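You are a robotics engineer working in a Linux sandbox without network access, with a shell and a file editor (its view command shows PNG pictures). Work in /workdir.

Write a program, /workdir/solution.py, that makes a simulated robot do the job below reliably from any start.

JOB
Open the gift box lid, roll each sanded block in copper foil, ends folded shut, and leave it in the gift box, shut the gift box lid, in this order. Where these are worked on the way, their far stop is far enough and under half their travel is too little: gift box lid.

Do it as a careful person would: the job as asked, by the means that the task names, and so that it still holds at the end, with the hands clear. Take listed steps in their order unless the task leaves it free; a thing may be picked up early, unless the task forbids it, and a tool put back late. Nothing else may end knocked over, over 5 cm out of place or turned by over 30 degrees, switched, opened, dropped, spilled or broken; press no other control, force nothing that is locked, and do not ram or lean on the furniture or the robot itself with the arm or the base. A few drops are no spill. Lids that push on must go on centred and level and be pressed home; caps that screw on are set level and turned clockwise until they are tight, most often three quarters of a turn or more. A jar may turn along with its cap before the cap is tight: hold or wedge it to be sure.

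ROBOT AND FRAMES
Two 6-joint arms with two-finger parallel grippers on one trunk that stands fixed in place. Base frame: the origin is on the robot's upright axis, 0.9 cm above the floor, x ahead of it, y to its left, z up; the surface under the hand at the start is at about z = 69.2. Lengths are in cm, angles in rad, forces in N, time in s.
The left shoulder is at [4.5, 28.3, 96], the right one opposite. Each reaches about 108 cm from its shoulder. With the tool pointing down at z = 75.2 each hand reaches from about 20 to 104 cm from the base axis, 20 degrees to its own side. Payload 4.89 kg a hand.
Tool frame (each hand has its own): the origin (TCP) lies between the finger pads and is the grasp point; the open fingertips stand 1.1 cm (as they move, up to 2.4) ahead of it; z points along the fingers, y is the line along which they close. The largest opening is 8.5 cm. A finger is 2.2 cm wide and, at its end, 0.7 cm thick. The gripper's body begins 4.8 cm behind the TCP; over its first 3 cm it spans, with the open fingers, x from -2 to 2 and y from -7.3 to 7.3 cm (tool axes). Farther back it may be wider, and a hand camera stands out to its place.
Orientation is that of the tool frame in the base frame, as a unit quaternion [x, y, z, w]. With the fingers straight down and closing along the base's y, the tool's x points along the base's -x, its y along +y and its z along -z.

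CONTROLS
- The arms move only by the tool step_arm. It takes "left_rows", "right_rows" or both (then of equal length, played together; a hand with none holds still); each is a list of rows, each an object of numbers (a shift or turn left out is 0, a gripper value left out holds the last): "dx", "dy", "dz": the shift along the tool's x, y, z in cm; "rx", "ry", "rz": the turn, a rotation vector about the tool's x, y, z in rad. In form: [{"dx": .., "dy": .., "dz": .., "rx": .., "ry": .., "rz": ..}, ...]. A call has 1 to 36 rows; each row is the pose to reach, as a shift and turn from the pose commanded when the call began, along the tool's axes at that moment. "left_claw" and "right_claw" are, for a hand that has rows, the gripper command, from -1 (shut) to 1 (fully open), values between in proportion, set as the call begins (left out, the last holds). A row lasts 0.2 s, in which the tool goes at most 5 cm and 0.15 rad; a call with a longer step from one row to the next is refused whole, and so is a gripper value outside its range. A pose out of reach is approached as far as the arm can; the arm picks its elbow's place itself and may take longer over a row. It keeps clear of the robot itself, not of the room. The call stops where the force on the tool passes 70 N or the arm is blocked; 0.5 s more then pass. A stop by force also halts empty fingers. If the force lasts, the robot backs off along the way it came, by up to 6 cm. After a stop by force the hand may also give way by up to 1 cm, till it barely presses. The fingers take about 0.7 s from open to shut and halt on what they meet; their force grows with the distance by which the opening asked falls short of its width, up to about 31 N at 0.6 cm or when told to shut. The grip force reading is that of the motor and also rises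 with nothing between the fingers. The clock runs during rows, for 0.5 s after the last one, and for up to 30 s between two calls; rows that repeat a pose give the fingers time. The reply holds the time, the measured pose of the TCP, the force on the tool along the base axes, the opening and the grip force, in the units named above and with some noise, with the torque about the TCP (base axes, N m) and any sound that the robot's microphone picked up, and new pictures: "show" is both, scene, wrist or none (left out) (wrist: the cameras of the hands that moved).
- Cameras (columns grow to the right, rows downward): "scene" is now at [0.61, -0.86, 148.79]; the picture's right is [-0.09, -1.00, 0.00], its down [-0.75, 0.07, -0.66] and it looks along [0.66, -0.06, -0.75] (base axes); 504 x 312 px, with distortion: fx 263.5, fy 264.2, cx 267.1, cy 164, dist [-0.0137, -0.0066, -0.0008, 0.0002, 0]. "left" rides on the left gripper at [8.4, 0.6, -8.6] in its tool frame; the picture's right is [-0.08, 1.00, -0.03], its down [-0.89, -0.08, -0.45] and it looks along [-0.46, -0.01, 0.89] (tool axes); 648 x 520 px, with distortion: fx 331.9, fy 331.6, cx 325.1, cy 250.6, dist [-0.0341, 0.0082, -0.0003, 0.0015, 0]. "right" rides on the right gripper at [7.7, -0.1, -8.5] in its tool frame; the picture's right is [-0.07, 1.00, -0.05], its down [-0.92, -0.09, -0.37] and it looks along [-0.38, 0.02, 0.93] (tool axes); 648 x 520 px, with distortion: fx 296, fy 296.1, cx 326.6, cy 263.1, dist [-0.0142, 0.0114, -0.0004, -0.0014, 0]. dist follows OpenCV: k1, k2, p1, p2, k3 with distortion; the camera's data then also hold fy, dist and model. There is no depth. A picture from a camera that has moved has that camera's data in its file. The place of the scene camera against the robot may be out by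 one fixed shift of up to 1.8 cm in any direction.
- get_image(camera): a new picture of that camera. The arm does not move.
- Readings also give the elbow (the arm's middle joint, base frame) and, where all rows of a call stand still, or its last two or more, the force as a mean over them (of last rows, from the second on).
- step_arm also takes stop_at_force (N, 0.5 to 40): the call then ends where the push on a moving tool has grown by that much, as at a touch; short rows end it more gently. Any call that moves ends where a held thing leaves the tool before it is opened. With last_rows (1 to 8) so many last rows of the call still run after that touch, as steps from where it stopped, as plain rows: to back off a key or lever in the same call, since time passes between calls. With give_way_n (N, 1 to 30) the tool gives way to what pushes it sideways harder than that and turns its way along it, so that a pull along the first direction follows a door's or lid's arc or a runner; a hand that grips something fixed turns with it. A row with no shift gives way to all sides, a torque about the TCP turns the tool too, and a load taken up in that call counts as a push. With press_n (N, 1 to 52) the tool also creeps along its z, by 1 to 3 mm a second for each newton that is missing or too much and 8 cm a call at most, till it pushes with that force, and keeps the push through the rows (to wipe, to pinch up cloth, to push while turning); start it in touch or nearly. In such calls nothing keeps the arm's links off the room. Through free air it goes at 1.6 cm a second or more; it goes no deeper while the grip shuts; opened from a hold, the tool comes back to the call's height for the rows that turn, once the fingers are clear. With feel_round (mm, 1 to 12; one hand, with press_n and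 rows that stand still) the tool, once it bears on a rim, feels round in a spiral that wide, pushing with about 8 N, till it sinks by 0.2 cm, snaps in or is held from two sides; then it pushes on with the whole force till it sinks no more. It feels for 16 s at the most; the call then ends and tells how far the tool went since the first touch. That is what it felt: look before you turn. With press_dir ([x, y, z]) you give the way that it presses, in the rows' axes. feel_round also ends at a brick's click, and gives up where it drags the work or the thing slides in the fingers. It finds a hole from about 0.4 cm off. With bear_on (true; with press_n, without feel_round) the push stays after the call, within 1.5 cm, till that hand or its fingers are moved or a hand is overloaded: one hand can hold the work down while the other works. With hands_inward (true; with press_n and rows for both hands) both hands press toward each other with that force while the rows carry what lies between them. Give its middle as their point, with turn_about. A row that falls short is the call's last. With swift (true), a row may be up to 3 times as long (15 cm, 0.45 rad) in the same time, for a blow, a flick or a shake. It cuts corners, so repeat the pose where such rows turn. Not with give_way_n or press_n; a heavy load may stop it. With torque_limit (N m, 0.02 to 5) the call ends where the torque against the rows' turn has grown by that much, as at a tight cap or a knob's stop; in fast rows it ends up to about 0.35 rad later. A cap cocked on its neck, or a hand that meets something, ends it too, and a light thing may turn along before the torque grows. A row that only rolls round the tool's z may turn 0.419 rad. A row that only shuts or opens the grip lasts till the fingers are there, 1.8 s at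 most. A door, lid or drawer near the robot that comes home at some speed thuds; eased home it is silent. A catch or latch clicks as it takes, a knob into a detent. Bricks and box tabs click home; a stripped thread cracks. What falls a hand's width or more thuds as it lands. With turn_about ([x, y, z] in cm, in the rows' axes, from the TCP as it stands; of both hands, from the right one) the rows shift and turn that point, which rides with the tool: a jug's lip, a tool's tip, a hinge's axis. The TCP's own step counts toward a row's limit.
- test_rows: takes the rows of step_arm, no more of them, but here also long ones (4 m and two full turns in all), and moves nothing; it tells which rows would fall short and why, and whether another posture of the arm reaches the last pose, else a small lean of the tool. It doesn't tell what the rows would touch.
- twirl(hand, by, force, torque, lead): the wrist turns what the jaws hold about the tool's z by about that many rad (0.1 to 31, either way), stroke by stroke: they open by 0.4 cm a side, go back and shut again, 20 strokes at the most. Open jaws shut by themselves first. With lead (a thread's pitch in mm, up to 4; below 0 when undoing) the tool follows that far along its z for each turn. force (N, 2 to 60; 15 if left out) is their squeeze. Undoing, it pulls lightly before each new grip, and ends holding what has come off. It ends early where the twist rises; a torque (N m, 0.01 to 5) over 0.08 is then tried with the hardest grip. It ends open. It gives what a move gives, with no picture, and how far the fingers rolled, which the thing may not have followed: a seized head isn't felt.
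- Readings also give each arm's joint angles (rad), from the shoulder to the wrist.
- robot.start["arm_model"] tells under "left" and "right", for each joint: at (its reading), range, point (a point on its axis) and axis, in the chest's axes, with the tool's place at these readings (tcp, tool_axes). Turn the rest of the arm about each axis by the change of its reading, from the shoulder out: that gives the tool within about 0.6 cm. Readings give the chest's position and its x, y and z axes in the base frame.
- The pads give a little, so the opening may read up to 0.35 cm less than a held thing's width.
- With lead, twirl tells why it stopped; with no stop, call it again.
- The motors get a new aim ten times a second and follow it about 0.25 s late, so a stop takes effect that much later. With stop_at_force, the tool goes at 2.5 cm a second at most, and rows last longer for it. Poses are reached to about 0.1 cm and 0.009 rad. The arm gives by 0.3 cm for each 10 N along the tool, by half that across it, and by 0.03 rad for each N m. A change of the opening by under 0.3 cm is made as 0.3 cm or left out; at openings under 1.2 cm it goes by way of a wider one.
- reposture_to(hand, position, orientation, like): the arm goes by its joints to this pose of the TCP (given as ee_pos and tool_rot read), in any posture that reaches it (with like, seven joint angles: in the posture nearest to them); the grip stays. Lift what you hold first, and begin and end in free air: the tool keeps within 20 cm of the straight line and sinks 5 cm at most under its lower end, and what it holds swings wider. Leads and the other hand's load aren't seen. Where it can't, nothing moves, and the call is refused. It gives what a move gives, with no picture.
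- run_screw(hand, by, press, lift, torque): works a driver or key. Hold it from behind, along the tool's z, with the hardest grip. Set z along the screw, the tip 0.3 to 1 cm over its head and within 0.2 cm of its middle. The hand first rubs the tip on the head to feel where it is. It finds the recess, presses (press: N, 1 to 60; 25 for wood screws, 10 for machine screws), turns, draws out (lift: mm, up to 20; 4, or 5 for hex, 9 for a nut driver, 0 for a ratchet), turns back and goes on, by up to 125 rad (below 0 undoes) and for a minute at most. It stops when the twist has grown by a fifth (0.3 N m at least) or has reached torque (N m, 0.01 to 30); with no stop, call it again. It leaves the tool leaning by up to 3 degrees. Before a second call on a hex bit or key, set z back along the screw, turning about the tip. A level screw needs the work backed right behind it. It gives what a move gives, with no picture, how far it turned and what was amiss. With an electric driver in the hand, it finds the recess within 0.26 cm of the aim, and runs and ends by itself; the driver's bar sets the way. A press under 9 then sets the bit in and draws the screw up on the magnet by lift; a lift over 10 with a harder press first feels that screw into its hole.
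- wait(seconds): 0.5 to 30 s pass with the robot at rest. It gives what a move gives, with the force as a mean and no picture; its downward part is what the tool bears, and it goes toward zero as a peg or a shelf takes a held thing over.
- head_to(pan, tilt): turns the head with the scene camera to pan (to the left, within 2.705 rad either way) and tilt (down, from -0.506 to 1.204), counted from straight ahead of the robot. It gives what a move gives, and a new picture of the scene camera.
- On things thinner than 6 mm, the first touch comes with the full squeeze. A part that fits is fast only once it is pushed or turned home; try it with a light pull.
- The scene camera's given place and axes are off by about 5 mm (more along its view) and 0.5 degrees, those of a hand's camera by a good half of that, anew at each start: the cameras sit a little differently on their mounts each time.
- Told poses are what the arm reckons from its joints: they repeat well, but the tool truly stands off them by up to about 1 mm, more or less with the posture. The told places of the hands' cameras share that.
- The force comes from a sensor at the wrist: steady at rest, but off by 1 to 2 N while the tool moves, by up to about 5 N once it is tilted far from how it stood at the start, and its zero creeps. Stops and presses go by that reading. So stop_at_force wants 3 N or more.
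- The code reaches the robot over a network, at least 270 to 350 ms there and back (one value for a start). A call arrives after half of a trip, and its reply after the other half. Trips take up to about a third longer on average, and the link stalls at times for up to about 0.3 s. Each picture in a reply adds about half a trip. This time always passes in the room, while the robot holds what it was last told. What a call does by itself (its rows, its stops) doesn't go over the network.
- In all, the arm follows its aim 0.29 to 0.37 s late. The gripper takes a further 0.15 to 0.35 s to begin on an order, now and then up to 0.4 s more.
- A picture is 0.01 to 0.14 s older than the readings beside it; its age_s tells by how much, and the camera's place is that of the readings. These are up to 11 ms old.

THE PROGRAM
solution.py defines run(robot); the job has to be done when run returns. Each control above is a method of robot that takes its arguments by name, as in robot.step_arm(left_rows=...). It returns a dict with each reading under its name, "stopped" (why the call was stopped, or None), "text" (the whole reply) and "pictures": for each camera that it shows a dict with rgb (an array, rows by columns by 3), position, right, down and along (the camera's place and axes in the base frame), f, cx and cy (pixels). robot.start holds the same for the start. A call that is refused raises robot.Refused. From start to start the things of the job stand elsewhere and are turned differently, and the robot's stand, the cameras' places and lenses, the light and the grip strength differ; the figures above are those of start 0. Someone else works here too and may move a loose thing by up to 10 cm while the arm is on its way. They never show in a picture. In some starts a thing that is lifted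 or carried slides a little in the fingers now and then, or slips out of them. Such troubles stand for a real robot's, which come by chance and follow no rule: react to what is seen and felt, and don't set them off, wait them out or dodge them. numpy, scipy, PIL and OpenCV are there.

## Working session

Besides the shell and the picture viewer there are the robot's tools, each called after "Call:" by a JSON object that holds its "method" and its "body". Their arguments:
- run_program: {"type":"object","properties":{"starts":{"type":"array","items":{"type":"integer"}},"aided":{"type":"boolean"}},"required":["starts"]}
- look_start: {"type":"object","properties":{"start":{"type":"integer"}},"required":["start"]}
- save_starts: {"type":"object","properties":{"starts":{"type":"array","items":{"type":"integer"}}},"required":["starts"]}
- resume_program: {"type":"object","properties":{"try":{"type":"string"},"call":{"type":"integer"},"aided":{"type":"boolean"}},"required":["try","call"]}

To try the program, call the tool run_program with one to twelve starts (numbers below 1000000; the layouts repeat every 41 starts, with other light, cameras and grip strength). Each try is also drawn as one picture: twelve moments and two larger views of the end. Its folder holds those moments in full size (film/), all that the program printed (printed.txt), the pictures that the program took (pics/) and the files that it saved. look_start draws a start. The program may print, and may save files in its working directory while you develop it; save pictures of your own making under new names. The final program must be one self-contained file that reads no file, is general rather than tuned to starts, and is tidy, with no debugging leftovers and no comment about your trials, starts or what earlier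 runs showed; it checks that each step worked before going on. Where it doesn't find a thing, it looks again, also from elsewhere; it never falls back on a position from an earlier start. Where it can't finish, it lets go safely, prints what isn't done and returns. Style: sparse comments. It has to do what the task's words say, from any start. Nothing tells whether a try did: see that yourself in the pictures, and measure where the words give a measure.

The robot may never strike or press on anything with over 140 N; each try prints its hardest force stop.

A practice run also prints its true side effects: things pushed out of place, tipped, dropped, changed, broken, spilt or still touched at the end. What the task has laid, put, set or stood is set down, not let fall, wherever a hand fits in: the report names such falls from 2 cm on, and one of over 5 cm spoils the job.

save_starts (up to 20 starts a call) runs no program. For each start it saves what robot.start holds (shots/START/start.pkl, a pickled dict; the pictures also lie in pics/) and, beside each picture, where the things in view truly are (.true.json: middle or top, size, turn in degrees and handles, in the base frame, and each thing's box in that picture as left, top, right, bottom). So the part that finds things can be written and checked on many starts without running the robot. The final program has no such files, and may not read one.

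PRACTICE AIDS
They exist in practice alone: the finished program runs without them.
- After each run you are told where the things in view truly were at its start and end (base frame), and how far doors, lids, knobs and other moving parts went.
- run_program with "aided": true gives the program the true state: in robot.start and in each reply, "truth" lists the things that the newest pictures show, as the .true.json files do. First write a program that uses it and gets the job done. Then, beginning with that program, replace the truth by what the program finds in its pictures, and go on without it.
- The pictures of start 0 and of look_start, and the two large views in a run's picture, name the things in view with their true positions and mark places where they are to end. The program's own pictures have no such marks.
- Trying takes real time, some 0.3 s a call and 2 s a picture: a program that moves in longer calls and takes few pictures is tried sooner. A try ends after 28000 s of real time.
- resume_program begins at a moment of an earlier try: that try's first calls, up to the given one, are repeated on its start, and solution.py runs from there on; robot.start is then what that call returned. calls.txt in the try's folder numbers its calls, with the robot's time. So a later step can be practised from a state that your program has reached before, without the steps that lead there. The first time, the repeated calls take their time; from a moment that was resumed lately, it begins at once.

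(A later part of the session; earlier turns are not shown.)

Call:
{"method": "run_program", "body": {"starts": [4,45,86,127,168,209,250,291,332,373,414,455], "aided": true}}

```text
start 4: the program ran to its end; ended at 146 s after 65 calls; force stops 0; side effects: none; picture: runs/048_start4/film.png
truly, at the start (base frame, cm): gift box lid middle [87.2, 4.2, 75.5], turned to -0.0 degrees (shut 0.0, open 175.0); gift box top [87.3, 4.1, 70.4], turned -137.0 degrees; copper foil sheet middle [57.5, 11.1, 70.2], its own corners [[48.7, 20.3, 70.4], [49.4, 1.3, 70.4], [66.3, 1.9, 70.4], [65.7, 20.9, 70.4]], 100% lying open; copper foil sheet middle [58.3, -11.9, 70.2], its own corners [[49.5, -2.7, 70.4], [50.1, -21.7, 70.4], [67.1, -21.1, 70.4], [66.5, -2.1, 70.4]], 100% lying open; sanded block middle [71.2, 23.3, 71.0], turned 109.0 degrees; sanded block middle [73.6, -19.3, 71.0], turned -28.0 degrees
truly, at the end (base frame, cm): gift box lid middle [87.2, 4.2, 75.5], turned to -0.0 degrees (shut 0.0, open 175.0); gift box top [87.3, 4.1, 70.4], turned -137.0 degrees; copper foil sheet middle [57.9, 16.1, 71.2], its own corners [[49.2, 14.1, 71.7], [62.9, 16.8, 70.3], [68.2, 15.4, 70.1], [49.4, 16.5, 70.2]], 26% lying open; copper foil sheet middle [58.3, -11.9, 70.2], its own corners [[49.5, -2.7, 70.4], [50.1, -21.7, 70.4], [67.1, -21.1, 70.4], [66.5, -2.1, 70.4]], 100% lying open; sanded block middle [57.7, 16.0, 71.1], turned -178.0 degrees; gift box middle [87.1, 4.3, 72.5], turned -137.0 degrees
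truly, parts that move: gift box lid turns from 0 (shut) to 175 (open) degrees: -0 at the start, -0 to -0 on the way, -0 at the end

start 45: the program ran to its end; ended at 115 s after 45 calls; force stops 0; side effects: roll foil is still touched; picture: runs/048_start45/film.png
truly, at the start (base frame, cm): gift box lid middle [87.2, 4.2, 75.5], turned to -0.0 degrees (shut 0.0, open 175.0); gift box top [87.3, 4.1, 70.4], turned -137.0 degrees; copper foil sheet middle [57.5, 11.1, 70.2], its own corners [[48.7, 20.3, 70.4], [49.4, 1.3, 70.4], [66.3, 1.9, 70.4], [65.7, 20.9, 70.4]], 100% lying open; copper foil sheet middle [58.3, -11.9, 70.2], its own corners [[49.5, -2.7, 70.4], [50.1, -21.7, 70.4], [67.1, -21.1, 70.4], [66.5, -2.1, 70.4]], 100% lying open; sanded block middle [71.2, 23.3, 71.0], turned 109.0 degrees; sanded block middle [73.6, -19.3, 71.0], turned -28.0 degrees
truly, at the end (base frame, cm): gift box lid middle [87.2, 4.2, 75.5], turned to -0.0 degrees (shut 0.0, open 175.0); gift box top [87.3, 4.1, 70.4], turned -137.0 degrees; copper foil sheet middle [58.0, 11.7, 71.1], its own corners [[53.8, 7.9, 75.5], [62.1, 7.6, 76.5], [69.0, 16.4, 71.7], [50.7, 21.1, 72.0]], 72% lying open; copper foil sheet middle [58.3, -11.9, 70.2], its own corners [[49.5, -2.7, 70.4], [50.1, -21.7, 70.4], [67.1, -21.1, 70.4], [66.5, -2.1, 70.4]], 100% lying open; sanded block middle [58.6, 11.2, 71.1], turned 172.0 degrees; sanded block middle [73.6, -19.3, 71.0], turned -28.0 degrees; gift box middle [87.1, 4.3, 72.5], turned -137.0 degrees
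truly, parts that move: gift box lid turns from 0 (shut) to 175 (open) degrees: -0 at the start, -0 to -0 on the way, -0 at the end

start 86: the program ran to its end; ended at 139 s after 65 calls; force stops 0; side effects: none; picture: runs/048_start86/film.png
truly, at the start (base frame, cm): gift box lid middle [87.2, 4.2, 75.5], turned to -0.0 degrees (shut 0.0, open 175.0); gift box top [87.3, 4.1, 70.4], turned -137.0 degrees; copper foil sheet middle [57.5, 11.1, 70.2], its own corners [[48.7, 20.3, 70.4], [49.4, 1.3, 70.4], [66.3, 1.9, 70.4], [65.7, 20.9, 70.4]], 100% lying open; copper foil sheet middle [58.3, -11.9, 70.2], its own corners [[49.5, -2.7, 70.4], [50.1, -21.7, 70.4], [67.1, -21.1, 70.4], [66.5, -2.1, 70.4]], 100% lying open; sanded block middle [71.2, 23.3, 71.0], turned 109.0 degrees; sanded block middle [73.6, -19.3, 71.0], turned -28.0 degrees
truly, at the end (base frame, cm): gift box lid middle [87.2, 4.2, 75.5], turned to -0.0 degrees (shut 0.0, open 175.0); gift box top [87.3, 4.1, 70.4], turned -137.0 degrees; copper foil sheet middle [57.6, 15.8, 71.1], its own corners [[48.6, 14.7, 72.2], [66.3, 15.6, 71.3], [67.1, 17.3, 70.2], [48.2, 16.1, 70.2]], 26% lying open; copper foil sheet middle [58.3, -11.9, 70.2], its own corners [[49.5, -2.7, 70.4], [50.1, -21.7, 70.4], [67.1, -21.1, 70.4], [66.5, -2.1, 70.4]], 100% lying open; sanded block middle [57.4, 15.9, 71.1], turned -178.0 degrees; gift box middle [87.1, 4.3, 72.5], turned -137.0 degrees
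truly, parts that move: gift box lid turns from 0 (shut) to 175 (open) degrees: -0 at the start, -0 to -0 on the way, -0 at the end

start 127: the program ran to its end; ended at 91 s after 34 calls; force stops 0; side effects: roll block is still touched; picture: runs/048_start127/film.png
truly, at the start (base frame, cm): gift box lid middle [87.2, 4.2, 75.5], turned to -0.0 degrees (shut 0.0, open 175.0); gift box top [87.3, 4.1, 70.4], turned -137.0 degrees; copper foil sheet middle [57.5, 11.1, 70.2], its own corners [[48.7, 20.3, 70.4], [49.4, 1.3, 70.4], [66.3, 1.9, 70.4], [65.7, 20.9, 70.4]], 100% lying open; copper foil sheet middle [58.3, -11.9, 70.2], its own corners [[49.5, -2.7, 70.4], [50.1, -21.7, 70.4], [67.1, -21.1, 70.4], [66.5, -2.1, 70.4]], 100% lying open; sanded block middle [71.2, 23.3, 71.0], turned 109.0 degrees; sanded block middle [73.6, -19.3, 71.0], turned -28.0 degrees
truly, at the end (base frame, cm): gift box lid middle [87.2, 4.2, 75.5], turned to -0.0 degrees (shut 0.0, open 175.0); gift box top [87.3, 4.1, 70.4], turned -137.0 degrees; copper foil sheet middle [57.9, 9.7, 70.6], its own corners [[48.4, 5.2, 73.3], [66.3, 2.5, 73.4], [68.1, 17.0, 71.0], [49.2, 18.7, 70.4]], 90% lying open; copper foil sheet middle [58.3, -11.9, 70.2], its own corners [[49.5, -2.7, 70.4], [50.1, -21.7, 70.4], [67.1, -21.1, 70.4], [66.5, -2.1, 70.4]], 100% lying open; sanded block middle [57.5, 7.2, 71.1], turned -178.0 degrees; sanded block middle [73.6, -19.3, 71.0], turned -28.0 degrees; gift box middle [87.1, 4.3, 72.5], turned -137.0 degrees
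truly, parts that move: gift box lid turns from 0 (shut) to 175 (open) degrees: -0 at the start, -0 to -0 on the way, -0 at the end

start 168: the program ran to its end; ended at 94 s after 34 calls; force stops 0; side effects: roll block is still touched; roll foil is still touched; picture: runs/048_start168/film.png
truly, at the start (base frame, cm): gift box lid middle [87.2, 4.2, 75.5], turned to -0.0 degrees (shut 0.0, open 175.0); gift box top [87.3, 4.1, 70.4], turned -137.0 degrees; copper foil sheet middle [57.5, 11.1, 70.2], its own corners [[48.7, 20.3, 70.4], [49.4, 1.3, 70.4], [66.3, 1.9, 70.4], [65.7, 20.9, 70.4]], 100% lying open; copper foil sheet middle [58.3, -11.9, 70.2], its own corners [[49.5, -2.7, 70.4], [50.1, -21.7, 70.4], [67.1, -21.1, 70.4], [66.5, -2.1, 70.4]], 100% lying open; sanded block middle [71.2, 23.3, 71.0], turned 109.0 degrees; sanded block middle [73.6, -19.3, 71.0], turned -28.0 degrees
truly, at the end (base frame, cm): gift box lid middle [87.2, 4.2, 75.5], turned to -0.0 degrees (shut 0.0, open 175.0); gift box top [87.3, 4.1, 70.4], turned -137.0 degrees; copper foil sheet middle [56.6, 9.5, 71.0], its own corners [[50.7, 10.3, 72.6], [65.8, 8.9, 72.3], [64.5, 18.1, 70.4], [45.9, 14.6, 71.1]], 70% lying open; copper foil sheet middle [58.3, -11.9, 70.2], its own corners [[49.5, -2.7, 70.4], [50.1, -21.7, 70.4], [67.1, -21.1, 70.4], [66.5, -2.1, 70.4]], 100% lying open; sanded block middle [57.8, 7.1, 71.1], turned -178.0 degrees; sanded block middle [73.6, -19.3, 71.0], turned -28.0 degrees; gift box middle [87.1, 4.3, 72.5], turned -137.0 degrees
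truly, parts that move: gift box lid turns from 0 (shut) to 175 (open) degrees: -0 at the start, -0 to -0 on the way, -0 at the end

start 209: the program ran to its end; ended at 92 s after 34 calls; force stops 0; side effects: roll block is still touched; roll foil is still touched; picture: runs/048_start209/film.png
truly, at the start (base frame, cm): gift box lid middle [87.2, 4.2, 75.5], turned to -0.0 degrees (shut 0.0, open 175.0); gift box top [87.3, 4.1, 70.4], turned -137.0 degrees; copper foil sheet middle [57.5, 11.1, 70.2], its own corners [[48.7, 20.3, 70.4], [49.4, 1.3, 70.4], [66.3, 1.9, 70.4], [65.7, 20.9, 70.4]], 100% lying open; copper foil sheet middle [58.3, -11.9, 70.2], its own corners [[49.5, -2.7, 70.4], [50.1, -21.7, 70.4], [67.1, -21.1, 70.4], [66.5, -2.1, 70.4]], 100% lying open; sanded block middle [71.2, 23.3, 71.0], turned 109.0 degrees; sanded block middle [73.6, -19.3, 71.0], turned -28.0 degrees
truly, at the end (base frame, cm): gift box lid middle [87.2, 4.2, 75.5], turned to -0.0 degrees (shut 0.0, open 175.0); gift box top [87.3, 4.1, 70.4], turned -137.0 degrees; copper foil sheet middle [57.8, 10.4, 70.5], its own corners [[48.1, 6.2, 72.5], [66.5, 6.0, 71.3], [67.9, 17.7, 70.6], [49.0, 19.1, 70.5]], 87% lying open; copper foil sheet middle [58.3, -11.9, 70.2], its own corners [[49.5, -2.7, 70.4], [50.1, -21.7, 70.4], [67.1, -21.1, 70.4], [66.5, -2.1, 70.4]], 100% lying open; sanded block middle [57.7, 7.2, 71.1], turned -178.0 degrees; sanded block middle [73.6, -19.3, 71.0], turned -28.0 degrees; gift box middle [87.1, 4.3, 72.5], turned -137.0 degrees
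truly, parts that move: gift box lid turns from 0 (shut) to 175 (open) degrees: -0 at the start, -0 to -0 on the way, -0 at the end

start 250: the program ran to its end; ended at 151 s after 65 calls; force stops 0; side effects: none; picture: runs/048_start250/film.png
truly, at the start (base frame, cm): gift box lid middle [87.2, 4.2, 75.5], turned to -0.0 degrees (shut 0.0, open 175.0); gift box top [87.3, 4.1, 70.4], turned -137.0 degrees; copper foil sheet middle [57.5, 11.1, 70.2], its own corners [[48.7, 20.3, 70.4], [49.4, 1.3, 70.4], [66.3, 1.9, 70.4], [65.7, 20.9, 70.4]], 100% lying open; copper foil sheet middle [58.3, -11.9, 70.2], its own corners [[49.5, -2.7, 70.4], [50.1, -21.7, 70.4], [67.1, -21.1, 70.4], [66.5, -2.1, 70.4]], 100% lying open; sanded block middle [71.2, 23.3, 71.0], turned 109.0 degrees; sanded block middle [73.6, -19.3, 71.0], turned -28.0 degrees
truly, at the end (base frame, cm): gift box lid middle [87.2, 4.2, 75.5], turned to -0.0 degrees (shut 0.0, open 175.0); gift box top [87.3, 4.1, 70.4], turned -137.0 degrees; copper foil sheet middle [58.0, 7.3, 71.4], its own corners [[48.6, 7.9, 70.8], [65.5, 5.9, 72.8], [67.4, 5.6, 70.1], [48.8, 6.9, 70.1]], 27% lying open; copper foil sheet middle [58.3, -11.9, 70.2], its own corners [[49.5, -2.7, 70.4], [50.1, -21.7, 70.4], [67.1, -21.1, 70.4], [66.5, -2.1, 70.4]], 100% lying open; sanded block middle [73.6, -19.3, 71.0], turned -28.0 degrees; gift box middle [87.1, 4.3, 72.5], turned -137.0 degrees
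truly, parts that move: gift box lid turns from 0 (shut) to 175 (open) degrees: -0 at the start, -0 to -0 on the way, -0 at the end

start 291: the program ran to its end; ended at 140 s after 56 calls; force stops 0; side effects: roll foil is still touched; picture: runs/048_start291/film.png
truly, at the start (base frame, cm): gift box lid middle [87.2, 4.2, 75.5], turned to -0.0 degrees (shut 0.0, open 175.0); gift box top [87.3, 4.1, 70.4], turned -137.0 degrees; copper foil sheet middle [57.5, 11.1, 70.2], its own corners [[48.7, 20.3, 70.4], [49.4, 1.3, 70.4], [66.3, 1.9, 70.4], [65.7, 20.9, 70.4]], 100% lying open; copper foil sheet middle [58.3, -11.9, 70.2], its own corners [[49.5, -2.7, 70.4], [50.1, -21.7, 70.4], [67.1, -21.1, 70.4], [66.5, -2.1, 70.4]], 100% lying open; sanded block middle [71.2, 23.3, 71.0], turned 109.0 degrees; sanded block middle [73.6, -19.3, 71.0], turned -28.0 degrees
truly, at the end (base frame, cm): gift box lid middle [87.2, 4.2, 75.5], turned to -0.0 degrees (shut 0.0, open 175.0); gift box top [87.3, 4.1, 70.4], turned -137.0 degrees; copper foil sheet middle [57.9, 6.8, 72.0], its own corners [[48.7, 5.8, 70.8], [64.1, 10.1, 71.4], [65.2, 8.1, 70.9], [50.1, 3.1, 70.1]], 34% lying open; copper foil sheet middle [58.3, -11.9, 70.2], its own corners [[49.5, -2.7, 70.4], [50.1, -21.7, 70.4], [67.1, -21.1, 70.4], [66.5, -2.1, 70.4]], 100% lying open; sanded block middle [57.8, 6.0, 71.1], turned -178.0 degrees; sanded block middle [73.6, -19.3, 71.0], turned -28.0 degrees; gift box middle [87.1, 4.3, 72.5], turned -137.0 degrees
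truly, parts that move: gift box lid turns from 0 (shut) to 175 (open) degrees: -0 at the start, -0 to -0 on the way, -0 at the end

start 332: the program ran to its end; ended at 150 s after 65 calls; force stops 0; side effects: none; picture: runs/048_start332/film.png
truly, at the start (base frame, cm): gift box lid middle [87.2, 4.2, 75.5], turned to -0.0 degrees (shut 0.0, open 175.0); gift box top [87.3, 4.1, 70.4], turned -137.0 degrees; copper foil sheet middle [57.5, 11.1, 70.2], its own corners [[48.7, 20.3, 70.4], [49.4, 1.3, 70.4], [66.3, 1.9, 70.4], [65.7, 20.9, 70.4]], 100% lying open; copper foil sheet middle [58.3, -11.9, 70.2], its own corners [[49.5, -2.7, 70.4], [50.1, -21.7, 70.4], [67.1, -21.1, 70.4], [66.5, -2.1, 70.4]], 100% lying open; sanded block middle [71.2, 23.3, 71.0], turned 109.0 degrees; sanded block middle [73.6, -19.3, 71.0], turned -28.0 degrees
truly, at the end (base frame, cm): gift box lid middle [87.2, 4.2, 75.5], turned to -0.0 degrees (shut 0.0, open 175.0); copper foil sheet middle [57.9, 6.8, 71.5], its own corners [[48.8, 6.8, 70.9], [66.4, 8.5, 71.6], [67.6, 5.2, 71.0], [49.2, 5.1, 70.3]], 28% lying open; copper foil sheet middle [58.3, -11.9, 70.2], its own corners [[49.5, -2.7, 70.4], [50.1, -21.7, 70.4], [67.1, -21.1, 70.4], [66.5, -2.1, 70.4]], 100% lying open; sanded block middle [73.6, -19.3, 71.0], turned -28.0 degrees; gift box middle [87.1, 4.3, 72.5], turned -137.0 degrees
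truly, parts that move: gift box lid turns from 0 (shut) to 175 (open) degrees: -0 at the start, -0 to -0 on the way, -0 at the end

start 373: the program ran to its end; ended at 160 s after 65 calls; force stops 0; side effects: none; picture: runs/048_start373/film.png
truly, at the start (base frame, cm): gift box lid middle [87.2, 4.2, 75.5], turned to -0.0 degrees (shut 0.0, open 175.0); gift box top [87.3, 4.1, 70.4], turned -137.0 degrees; copper foil sheet middle [57.5, 11.1, 70.2], its own corners [[48.7, 20.3, 70.4], [49.4, 1.3, 70.4], [66.3, 1.9, 70.4], [65.7, 20.9, 70.4]], 100% lying open; copper foil sheet middle [58.3, -11.9, 70.2], its own corners [[49.5, -2.7, 70.4], [50.1, -21.7, 70.4], [67.1, -21.1, 70.4], [66.5, -2.1, 70.4]], 100% lying open; sanded block middle [71.2, 23.3, 71.0], turned 109.0 degrees; sanded block middle [73.6, -19.3, 71.0], turned -28.0 degrees
truly, at the end (base frame, cm): gift box lid middle [87.2, 4.2, 75.5], turned to -0.0 degrees (shut 0.0, open 175.0); gift box top [87.3, 4.1, 70.4], turned -137.0 degrees; copper foil sheet middle [57.8, 6.9, 71.4], its own corners [[49.8, 5.6, 72.7], [64.1, 6.7, 73.1], [67.4, 4.4, 70.1], [49.6, 7.2, 70.2]], 33% lying open; copper foil sheet middle [58.3, -11.9, 70.2], its own corners [[49.5, -2.7, 70.4], [50.1, -21.7, 70.4], [67.1, -21.1, 70.4], [66.5, -2.1, 70.4]], 100% lying open; sanded block middle [58.0, 7.1, 71.5], turned -177.0 degrees; sanded block middle [73.6, -19.3, 71.0], turned -28.0 degrees; gift box middle [87.1, 4.3, 72.5], turned -137.0 degrees
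truly, parts that move: gift box lid turns from 0 (shut) to 175 (open) degrees: -0 at the start, -0 to -0 on the way, -0 at the end

start 414: the program ran to its end; ended at 151 s after 65 calls; force stops 0; side effects: none; picture: runs/048_start414/film.png
truly, at the start (base frame, cm): gift box lid middle [87.2, 4.2, 75.5], turned to -0.0 degrees (shut 0.0, open 175.0); gift box top [87.3, 4.2, 70.4], turned -137.0 degrees; copper foil sheet middle [57.5, 11.1, 70.2], its own corners [[48.7, 20.3, 70.4], [49.4, 1.3, 70.4], [66.3, 1.9, 70.4], [65.7, 20.9, 70.4]], 100% lying open; copper foil sheet middle [58.3, -11.9, 70.2], its own corners [[49.5, -2.7, 70.4], [50.2, -21.6, 70.4], [67.1, -21.1, 70.4], [66.5, -2.1, 70.4]], 100% lying open; sanded block middle [71.2, 23.3, 71.0], turned 109.0 degrees; sanded block middle [73.6, -19.2, 71.0], turned -28.0 degrees
truly, at the end (base frame, cm): gift box lid middle [87.2, 4.2, 75.5], turned to -0.0 degrees (shut 0.0, open 175.0); copper foil sheet middle [58.0, 6.9, 71.4], its own corners [[48.8, 5.8, 72.4], [64.5, 6.7, 73.4], [68.9, 6.1, 71.8], [50.5, 8.1, 70.2]], 25% lying open; copper foil sheet middle [58.3, -11.9, 70.2], its own corners [[49.5, -2.7, 70.4], [50.2, -21.6, 70.4], [67.1, -21.1, 70.4], [66.5, -2.1, 70.4]], 100% lying open; sanded block middle [58.1, 7.2, 71.3], turned -178.0 degrees; sanded block middle [73.6, -19.2, 71.0], turned -28.0 degrees; gift box middle [87.1, 4.3, 72.5], turned -137.0 degrees
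truly, parts that move: gift box lid turns from 0 (shut) to 175 (open) degrees: -0 at the start, -0 to -0 on the way, -0 at the end

start 455: the program ran to its end; ended at 148 s after 65 calls; force stops 0; side effects: none; picture: runs/048_start455/film.png
truly, at the start (base frame, cm): gift box lid middle [87.2, 4.2, 75.5], turned to -0.0 degrees (shut 0.0, open 175.0); gift box top [87.3, 4.1, 70.4], turned -137.0 degrees; copper foil sheet middle [57.5, 11.1, 70.2], its own corners [[48.7, 20.3, 70.4], [49.4, 1.3, 70.4], [66.3, 1.9, 70.4], [65.7, 20.9, 70.4]], 100% lying open; copper foil sheet middle [58.3, -11.9, 70.2], its own corners [[49.5, -2.7, 70.4], [50.1, -21.7, 70.4], [67.1, -21.1, 70.4], [66.5, -2.1, 70.4]], 100% lying open; sanded block middle [71.2, 23.3, 71.0], turned 109.0 degrees; sanded block middle [73.6, -19.3, 71.0], turned -28.0 degrees
truly, at the end (base frame, cm): gift box lid middle [87.2, 4.2, 75.5], turned to -0.0 degrees (shut 0.0, open 175.0); gift box top [87.3, 4.1, 70.4], turned -137.0 degrees; copper foil sheet middle [58.2, 6.6, 71.2], its own corners [[49.4, 6.4, 72.3], [67.2, 6.9, 72.2], [67.6, 7.6, 70.2], [48.7, 6.2, 70.4]], 27% lying open; copper foil sheet middle [58.3, -11.9, 70.2], its own corners [[49.5, -2.7, 70.4], [50.1, -21.7, 70.4], [67.1, -21.1, 70.4], [66.5, -2.1, 70.4]], 100% lying open; sanded block middle [58.2, 7.1, 71.2], turned -178.0 degrees; sanded block middle [73.6, -19.3, 71.0], turned -28.0 degrees; gift box middle [87.1, 4.3, 72.5], turned -137.0 degrees
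truly, parts that move: gift box lid turns from 0 (shut) to 175 (open) degrees: -0 at the start, -0 to -0 on the way, -0 at the end
```

```bash
cd /workdir; for s in 4 86 45 127 168 209 250 291 332 373 414 455; do echo $s; grep -h "SEE" runs/048_start$s/log.txt | grep -E "SEE (A0|C0|C1|C2|end|lost)" | sed 's/  */ /g;s/SEE//;s/corners//'; done
```

```text
4
 A0 block [ 0.1 1. -0.2]  [-1.2 1.7 9.2] [-1.4 1.7 -9.1] [12.9 -0.6 -9.5] [12.9 -0.6 9.5] w 2.64
 C0 block [ 0.7 1.4 -0.3]  [0.1 1.9 9.3] [ 1.7 3.4 -7.9] [ 8.4 -0.1 -10.2] [ 9.6 -0.6 8.8] w 3.35
 C1 block [ 0.1 1.1 -0.3]  [ 2.1 -1. 9.1] [ 3.8 -0.7 -8.4] [ 5.5 -0.2 -10.6] [7.3 0.1 8.3] w 4.16
 C2 block [-0.4 1.5 -0.3]  [ 0.4 -0.5 8.9] [ 3. -0.4 -5.9] [ 2.1 -0.9 -10.7] [ 4.8 -0.6 8.1] w 3.25
 end block [ 0.1 1. -0.4]  [-1.6 0.6 8.6] [ 0.6 -0.8 -5.2] [ -1. -1. -10.5] [ 0.8 -0.9 8.3] w 3.92
86
 A0 block [ 0.1 1. -0.1]  [-1. 1.7 9.2] [-1.3 1.8 -9.5] [12.9 -0.6 -9.8] [13.1 -0.7 9.2] w 2.64
 C0 block [-0. 1.4 -0.1]  [1.1 0.8 9.3] [ 2.3 1.2 -9.1] [ 9.7 0.1 -9.9] [10.1 -0.4 8.9] w 3.36
 C1 block [ 0. 0.9 -0.1]  [ 1.5 -0.6 9.1] [ 1.8 -0.7 -9.3] [ 6.8 0.2 -9.9] [7. 0.6 9.1] w 4.08
 C2 block [ 0. 1.4 -0. ]  [-1.4 -0.2 8.7] [ 0.7 0.3 -8.3] [ 4. -0.6 -9.7] [ 3.4 -0.5 9.3] w 3.32
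 end block [ 0. 1. -0.1]  [-0.9 1.1 8.8] [-0.6 0.2 -8.9] [ 1.1 -0.9 -9.7] [ 0.5 -0.9 9.2] w 3.88
45
 A0 block [ 0.2 1. -0.2]  [-1.6 0.8 9.5] [-1.5 0.8 -9.4] [13.9 -0.7 -9.5] [13.8 -0.7 9.5] w 2.65
 C0 block [ 1.2 1.4 -0.2]  [-0.1 3.5 8.6] [ 0.1 2.1 -9.1] [11.1 -0.9 -7.6] [ 8.4 -0.9 11.2] w 3.36
 C1 block [ 4. 1.4 -0.8]  [2.6 1.4 5.8] [-1.1 1.6 -6.8] [ 3.9 0.2 -10.5] [9.7 0.5 7.5] w 4.16
 lost block [ 4.1 1. -1.2]  [-3.1 4.4 4.9] [-3.7 5.4 -3.4] [ 4.8 0.6 -10.6] [10.2 0.9 7.5] w 0.0
127
 A0 block [0.1 1. 0.1]  [-1.5 0.8 9.4] [-1.8 0.8 -9.3] [13.7 -0.6 -9.8] [13.9 -0.6 9.2] w 2.63
 C0 block [ 0.4 1. -0. ]  [-2.4 2. 9.4] [-4.9 2.2 -8.9] [ 9.7 0. -10.5] [11.4 -0.7 8.4] w 3.33
 lost block [0.1 1. 0.1]  [-1.7 2.2 9.2] [-5. 2.3 -8.6] [ 9.4 -0.1 -10.9] [11.8 -0.7 7.9] w 2.6
168
 A0 block [-0. 1.1 -0.2]  [-1.3 0.8 9.5] [-1.6 0.8 -9.2] [13.7 -0.6 -9.6] [13.9 -0.6 9.4] w 2.64
 C0 block [ 0.9 1.1 -0.2]  [2.9 1.8 7.2] [ 2. 1.9 -7.9] [11.1 -0.6 -6.5] [ 7.1 -0.1 12.1] w 3.32
 lost block [-0. 1.1 -0.2]  [3.4 1.5 7. ] [ 1.5 1.2 -8.1] [10.8 -0.7 -7.1] [ 7.9 0. 11.6] w 2.64
209
 A0 block [ 0.1 1.1 -0.1]  [-1.5 0.8 9.5] [-1.6 0.8 -9.4] [13.8 -0.6 -9.7] [14. -0.6 9.3] w 2.63
 C0 block [-0. 1.1 -0.2]  [-1.1 1.5 9.7] [-2.5 3.1 -8.2] [ 10.2 -0.4 -10.5] [12.2 -0.6 8.5] w 3.33
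 lost block [ 0.1 1.1 -0.1]  [-0.7 1.4 9.6] [-1.5 0.2 -8.8] [ 10.1 -0.5 -10.6] [12.2 -0.6 8.3] w 2.63
250
 A0 block [0. 1. 0.1]  [-1.1 1.7 9.1] [-1. 1.8 -9.5] [13.1 -0.7 -9.5] [12.8 -0.7 9.6] w 2.65
 C0 block [0.3 1.4 0.1]  [1.6 2.1 9. ] [ 1.5 2. -9. ] [ 9.2 -1. -9.8] [ 9.4 -1. 9.2] w 3.25
 C1 block [0.1 1. 0.1]  [ 2.2 -0.4 9.1] [-0.1 -0.8 -8.8] [ 6.1 -0.1 -9.7] [6.1 0.1 9.2] w 4.08
 C2 block [-1.6 1.5 -0.1]  [ 1.8 -1. 9. ] [-1.6 -0.1 -8.3] [ 2.2 -0.7 -9.9] [ 3.8 -0.8 8.7] w 3.33
 end block [0. 1. 0.2]  [ 1.1 -0.3 8.8] [-1.5 1.7 -8.1] [-1.9 -1. -9.9] [ 0.1 -1. 8.6] w 4.08
291
 A0 block [0.2 1. 0.1]  [-1.3 1.7 9.2] [-1.2 1.8 -9.5] [12.9 -0.7 -9.7] [12.8 -0.7 9.4] w 2.63
 C0 block [ 0.8 1.4 -0. ]  [2.3 0.3 8.9] [ 1.6 1.8 -9. ] [ 8.1 -0.8 -10.7] [ 9.8 -0.9 8.3] w 3.24
 C1 block [0.1 1. 0.1]  [ 1.1 -0.2 9.3] [ 0.8 -0.9 -8.6] [ 4.9 0. -10.6] [6. 0.3 8.4] w 4.18
 C2 block [-2.2 1. 0.2]  [-0.5 -0.8 7.5] [ 4.1 0. -7.7] [ 1.9 -0.9 -7.2] [-1.1 -1. 7.8] w 3.28
 lost block [-1.1 1. -0.2]  [ 0.1 -0.3 9.1] [ 3.9 0.3 -6.3] [ 1.8 -0.2 -7.5] [-2.6 -1. 7.8] w 0.83
332
 A0 block [-0. 1. -0.1]  [0.7 1.6 9.1] [ 1.1 -0.2 -8.2] [11.3 -0.7 -9.6] [11.4 -0.6 9.4] w 2.64
 C0 block [ 0.2 1.4 -0.1]  [ 1.1 -0.4 9.2] [ 0.4 -1.2 -9.1] [ 8. -0.4 -9.9] [ 8.5 -0.8 9.1] w 3.28
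 C1 block [ 0.1 1. -0.1]  [ 0.1 -0.5 9.3] [ 0.2 -0.8 -9.4] [ 4.8 0.1 -9.8] [5.2 0.2 9.1] w 4.08
 C2 block [-0. 1.5 -0.1]  [-0.9 0.4 9.2] [-0.5 1.5 -8.8] [ 1.8 -1.4 -9.7] [ 1.6 -1.4 9.2] w 3.28
 end block [-0. 1.1 -0.1]  [ 0. -0.3 8.9] [ 1.1 0.4 -8.7] [-2.2 -0.2 -9.8] [-1.7 -0.9 8.6] w 4.08
373
 A0 block [0.1 1. 0.1]  [-1.1 1.6 9.2] [-1.3 1.6 -9.4] [12.7 -0.6 -9.8] [13. -0.6 9.1] w 2.64
 C0 block [ 0.8 1.4 -0.2]  [1.7 1.5 9.1] [ 0.3 3.7 -8.3] [ 8.8 -1.2 -9.8] [ 9.8 -1.1 9.2] w 3.28
 C1 block [-0. 1. -0.1]  [ 1.9 -0.8 8.7] [ 1.2 -0.8 -8.3] [ 5.8 0.2 -10.1] [7.2 0.3 8.9] w 4.07
 C2 block [ 0.1 1.4 -0.3]  [-1.8 -0.5 8.6] [-1.1 -0.3 -7.2] [ 3.3 -0.6 -9.7] [ 3. -0.9 9.3] w 3.28
 end block [-0. 1.4 -0.4]  [-1.2 1.2 8.2] [-0.6 1.6 -6.1] [-3. -1.4 -9.3] [ 0.4 -1.3 8.4] w 4.16
414
 A0 block [ 0.2 1. -0.1]  [-1.2 1.5 9.3] [-1.2 1.6 -9.5] [13. -0.7 -9.7] [13. -0.6 9.3] w 2.64
 C0 block [ 1.7 1.4 -0.2]  [1.5 0.4 9.5] [ 1.2 -0.2 -8.8] [ 7.8 -1.1 -10.5] [ 9.5 -1. 8.5] w 3.35
 C1 block [-0.1 1. -0.1]  [ 0.9 -0.7 9.6] [ 0.6 -0.9 -8.8] [ 5.3 0. -10.2] [6.8 0.6 8.7] w 4.15
 C2 block [ 0.2 1.4 -0.4]  [-1.2 -0.1 9.2] [-1. -0.8 -6.8] [ 1.1 -1.2 -10.7] [ 4.1 -0.6 8. ] w 3.35
 end block [ 0.1 1.2 -0.5]  [-1.1 1.1 9.3] [-0.7 2.1 -6.4] [ -1.5 0.5 -10.8] [ 1.2 -1.1 7.6] w 4.09
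455
 A0 block [ 0.1 1. -0.1]  [-1. 1.6 9.3] [-0.9 1.6 -9.5] [13. -0.7 -9.7] [13.1 -0.6 9.3] w 2.64
 C0 block [ 0.2 1.4 -0.1]  [1.6 0.8 9.1] [ 1.3 0.8 -9.5] [ 9.8 -0.9 -10.1] [10.3 -1. 8.9] w 3.29
 C1 block [-0. 1. -0.3]  [ 0.7 -0.9 9.2] [ 1.4 -0.9 -9.4] [ 7.2 -0.3 -9.6] [ 7. -0.2 9.5] w 4.05
 C2 block [-0.1 1.5 -0.5]  [-1.9 -0.5 8.9] [-1.1 -0.1 -9.1] [ 3.8 -0.5 -9.3] [ 3.2 -1.2 9.7] w 3.33
 end block [-0. 1.1 -0.6]  [-0.4 1.1 8.8] [-0.5 1. -9. ] [ 0.2 -1. -9.4] [-0.6 -0.8 9.5] w 4.08
```

```bash
cd /workdir && python3 -c "
import cv2,glob,numpy as np
rows=[]
for s in (4,414,168,332):
  o=[]
  for t in ('A0','B0','C0','A1','C1'):
    f=glob.glob(f'runs/048_start{s}/s*_{t}.png')
    im=cv2.imread(f[0])[60:500,100:560] if f else np.zeros((440,460,3),'uint8')
    im=(255*(im/255.)**.65).astype('uint8');im=cv2.resize(im,None,fx=.68,fy=.68,interpolation=cv2.INTER_AREA);cv2.putText(im,str(s)+t,(3,15),0,.6,(255,0,0),2);o.append(im)
  rows.append(np.hstack(o))
cv2.imwrite('/tmp/m.png',np.vstack(rows))
"; grep -A12 "SEE A0" runs/048_start414/log.txt | cut -c1-150;  grep -A12 "SEE A0" runs/048_start168/log.txt | cut -c1-150
```

```text
SEE A0 block [ 0.2  1.  -0.1] corners [-1.2  1.5  9.3] [-1.2  1.6 -9.5] [13.  -0.7 -9.7] [13.  -0.6  9.3] w 2.64
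[64.4] left  p=[55.46 10.1  74.93] err=[-0.02  0.09 -0.02] f=[-1.3 -2.5 -1.3] w=2.64 gf=29.4 stop= 
[68.3] right  p=[59.52  7.29 74.75] err=[-0.06 -0.08 -0.02] f=[-2.3  0.   3.6] w=3.69 gf=0.0 stop= 
[70.1] right  p=[59.51  7.39 74.83] err=[-0.07  0.02  0.06] f=[-2.8  3.7  4.9] w=1.89 gf=29.5 stop= 
[74.0] left  p=[55.18 17.13 81.98] err=[-0.05  0.05 -0.05] f=[-1.1 -1.9 -0.3] w=3.75 gf=0.0 stop= 
SEE B0 block [ 1.7  3.4 -0.2] corners [-0.8  1.7  9.5] [ 1.2  1.5 -8.7] [ 11.   -3.2 -10.1] [11.6 -3.1  8.9] w 1.89
[77.6] right  p=[59.73  7.2  73.99] err=[0.15 0.03 0.58] f=[ 0.8  2.6 11.9] w=1.89 gf=29.4 stop= 
[81.7] right  p=[59.94 -1.26 81.68] err=[ 0.06 -0.06 -0.09] f=[-2.3  0.8  3.3] w=3.35 gf=0.1 stop= 
SEE C0 block [ 1.7  1.4 -0.2] corners [1.5 0.4 9.5] [ 1.2 -0.2 -8.8] [  7.8  -1.1 -10.5] [ 9.5 -1.   8.5] w 3.35
[85.2] left  p=[59.61  7.26 73.05] err=[ 0.03  0.09 -0.09] f=[-0.2  2.1 -0.5] w=4.84 gf=0.1 stop= 
[86.9] left  p=[59.6   7.21 73.09] err=[ 0.02  0.04 -0.05] f=[-0.2  0.3  0.7] w=1.83 gf=29.1 stop= 
SEE A1 block [ 0.1  1.4 -0.1] corners [1.6 0.4 9.6] [ 1.6  0.2 -8.7] [  8.2  -0.6 -10.4] [10.5 -0.4  8.2] w 1.83
[89.6] left  p=[59.44  9.93 74.71] err=[-0.05  0.03  0.01] f=[-0.9 -2.9 -1. ] w=1.83 gf=29.0 stop= 
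SEE A0 block [-0.   1.1 -0.2] corners [-1.3  0.8  9.5] [-1.6  0.8 -9.2] [13.7 -0.6 -9.6] [13.9 -0.6  9.4] w 2.64
[66.4] left  p=[55.42  9.97 74.92] err=[-0.06 -0.04 -0.  ] f=[ 1.7  0.2 -1.5] w=2.64 gf=33.7 stop= 
[70.4] right  p=[59.59  7.33 74.74] err=[ 0.01 -0.04  0.  ] f=[ 1.3 -3.2 -0.5] w=3.6 gf=0.0 stop= 
[72.5] right  p=[59.6   7.27 74.66] err=[ 0.02 -0.1  -0.08] f=[ 3.4 -7.  -0.9] w=1.8 gf=34.4 stop= 
[76.6] left  p=[55.17 17.04 81.98] err=[-0.06 -0.04 -0.02] f=[ 2.2  0.  -1.3] w=3.72 gf=0.1 stop= 
SEE B0 block [ 1.8  3.5 -0.1] corners [-0.   3.1  8. ] [-1.3  2.5 -8.6] [12.5 -2.8 -7.9] [10.2 -3.2 10.9] w 1.8
[80.1] right  p=[59.64  7.25 73.86] err=[0.06 0.08 0.48] f=[0.3 1.5 9.3] w=1.76 gf=34.0 stop= 
[84.3] right  p=[59.89 -1.24 81.75] err=[ 0.01 -0.04  0.01] f=[ 1.3 -3.3 -1.4] w=3.32 gf=0.0 stop= 
SEE C0 block [ 0.9  1.1 -0.2] corners [2.9 1.8 7.2] [ 2.   1.9 -7.9] [11.1 -0.6 -6.5] [ 7.1 -0.1 12.1] w 3.32
[87.7] left  p=[59.54  7.18 73.12] err=[-0.04  0.01  0.01] f=[ 0.5  2.7 -0.9] w=4.8 gf=0.1 stop= 
[93.7] left  p=[59.55  7.1  73.15] err=[-0.03 -0.07  0.04] f=[ 0.2 -0.1  1.2] w=2.64 gf=33.8 stop= 
SEE lost block [-0.   1.1 -0.2] corners [3.4 1.5 7. ] [ 1.5  1.2 -8.1] [10.8 -0.7 -7.1] [ 7.9  0.  11.6] w 2.64
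```

View /tmp/m.png

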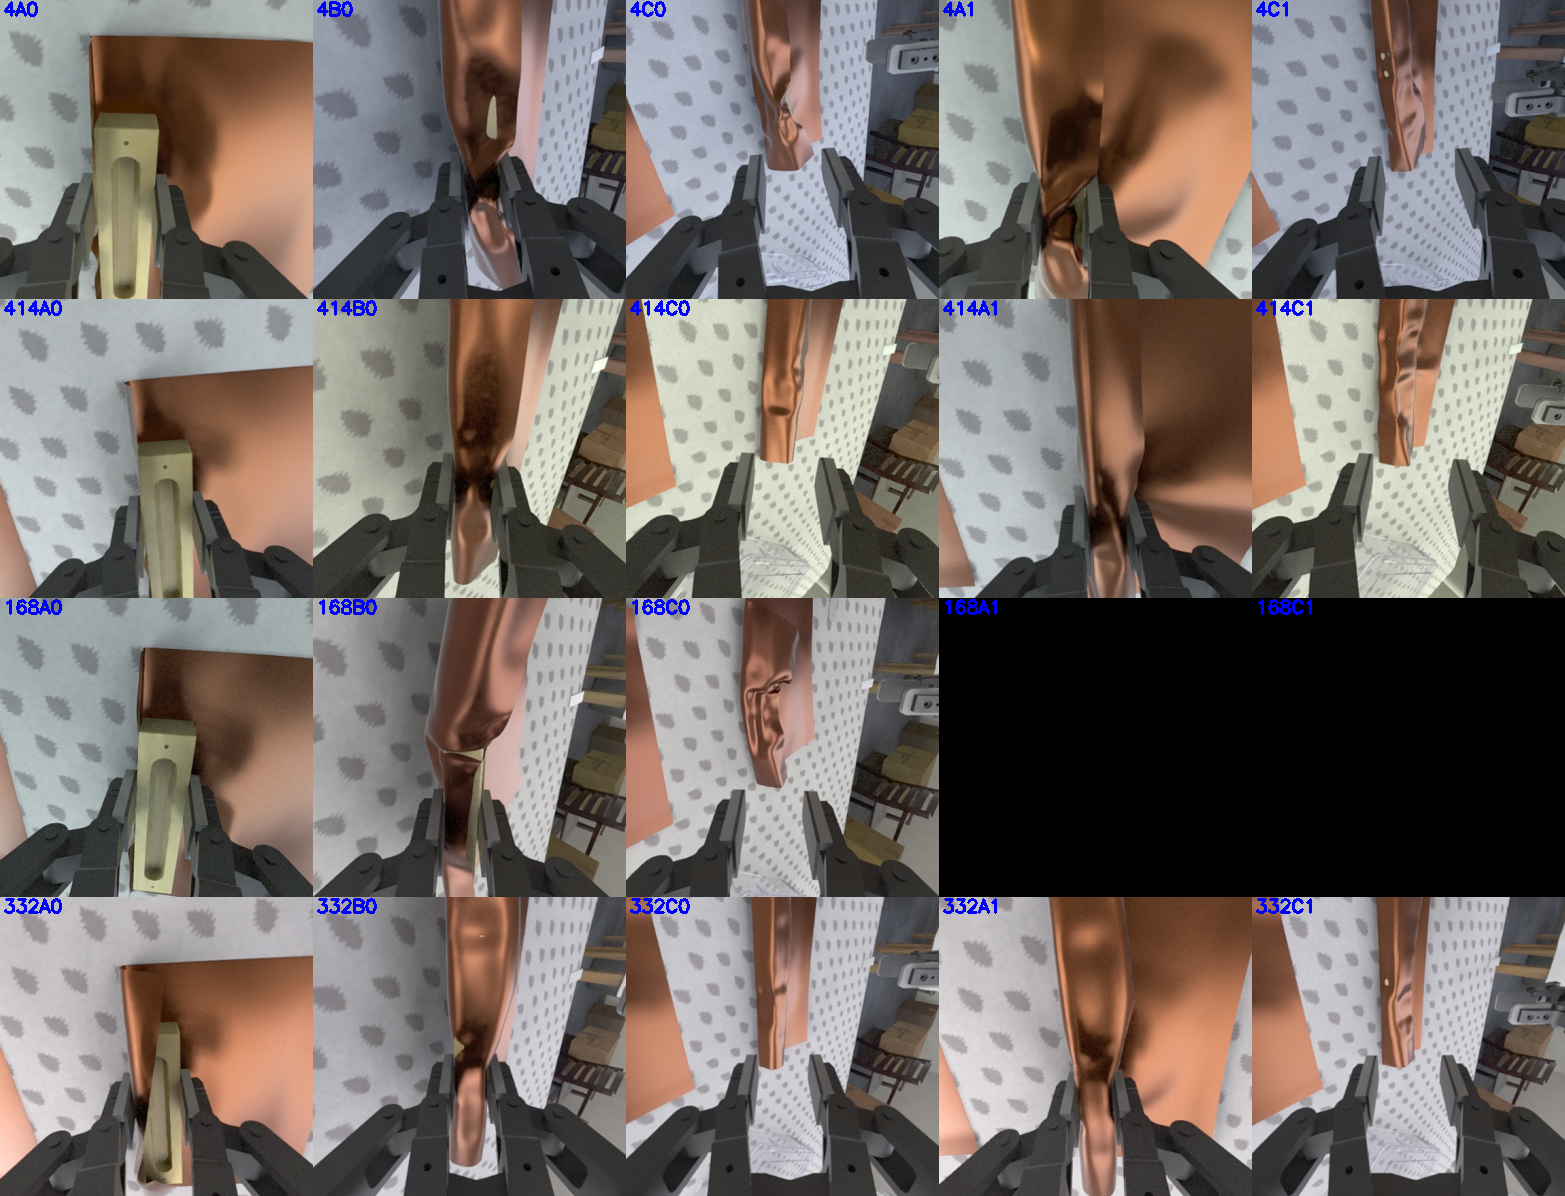

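```bash
cd /workdir
cat tools/plotlay.py | head -30; cat dev/var.py | cut -c1-900
```

```text
import json,pickle,os,numpy as np,cv2
def things(s):
    out={}
    for c in ('scene','left','right'):
        for t in json.load(open(f'shots/{s}/pics/000_{c}.true.json'))['things']:
            k=(t['name'],tuple(t.get('centre',t.get('top'))))
            out[k]=t
    return list(out.values())
if __name__=='__main__':
  tiles=[]
  for s in range(41):
    im=np.full((220,260,3),255,np.uint8)
    P=lambda p:(int(130-p[1]*2),int(240-p[0]*2))
    for t in things(s):
        n=t['name']
        if 'foil' in n:
            cv2.polylines(im,[np.array([P(p) for p in t['own_corners']])],True,(0,100,220),1)
            cv2.line(im,P(t['own_corners'][0]),P(t['own_corners'][1]),(0,100,220),2)
        elif n=='gift box lid':
            a=np.array(t['axis']);p=np.array(t['pivot']);h=np.array(t['handles'][0])
            q=[p+a*10,p-a*10,h-a*10,h+a*10]
            cv2.polylines(im,[np.array([P(x) for x in q])],True,(200,0,0),1)
            h2=2*p-h
            cv2.polylines(im,[np.array([P(x) for x in [p+a*10,p-a*10,h2-a*10,h2+a*10]])],True,(255,200,200),1)
            cv2.circle(im,P(h),3,(0,0,255),-1)
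            if abs(t['now'])>0.1: print(s,t['now'])
        elif 'block' in n:
            c=np.array(t['centre'][:2]);y=np.radians(t['yaw']);u=np.array([np.cos(y),np.sin(y)])*t['size'][0]/2
            cv2.line(im,P(c-u),P(c+u),(0,160,160),4)
            if t['tilt']: print(s,t)
VAR={332.1: 0, 355.0: 1, 329.4: 2, 344.4: 3, 328.0: 4, 307.6: 5, 325.0: 6, 350.8: 7}
START0={'arm_model': {'left': {'at': [0.09407, 0.3002, 0.0, 1.38649, 1.68721, 1.57062, 0.0925], 'range': [[-2.96706, 2.96706], [-1.65806, 1.95477], [0.0, 0.0], [0.03491, 2.86234], [-1.15192, 4.76475], [-2.96706, 2.96706], [-3.05433, 3.05433]], 'point': [[6.0, 42.0, 0.0], [4.7, 28.26, 0.0], [4.7, 28.26, 0.0], [18.45, 40.12, 40.6], [57.21, 36.46, 36.07], [56.02, 23.82, 36.07], [65.98, 22.88, 26.07]], 'axis': [[0.0, 0.0, -1.0], [0.094, 0.9956, 0.0], [0.0, 0.0, 0.0], [0.094, 0.9956, 0.0], [-0.094, -0.9956, 0.0], [0.9956, -0.094, 0.0006], [-0.0005, 0.0003, 1.0]], 'slides': [False, False, False, False, False, False, False], 'tcp': [65.99, 22.87, 11.87], 'tool_axes': [[-1.0, 0.0016, -0.0005], [0.0016, 1.0, -0.0003], [0.0005, -0.0003, -1.0]]}, 'right': {'at': [0.07348, -0.09215, 0.0, 1.7668, 1.67517, 1.5708, 0.074], 'range': [[-2.96706, 2.96706], [-1.65806, 1.95477], [0.0, 0.0], [0.03491, 2.8623
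```

```bash
cd /workdir && tail -5 tools/plotlay.py; python3 tools/plotlay.py; ls -t /tmp/*.png | head -2
```

```text
  tiles.append(tiles[0]*0)
  cv2.imwrite('/tmp/lay.png',np.vstack([np.hstack(tiles[i:i+7]) for i in range(0,42,7)]))
  t=[cv2.imread(f'shots/{s}/pics/000_scene.png') for s in range(16)]
  t=[cv2.resize(x,(504,312)) for x in t]
  cv2.imwrite('/tmp/sc.png',np.vstack([np.hstack(t[i:i+4]) for i in range(0,16,4)]))
/tmp/sc.png
/tmp/lay.png
```

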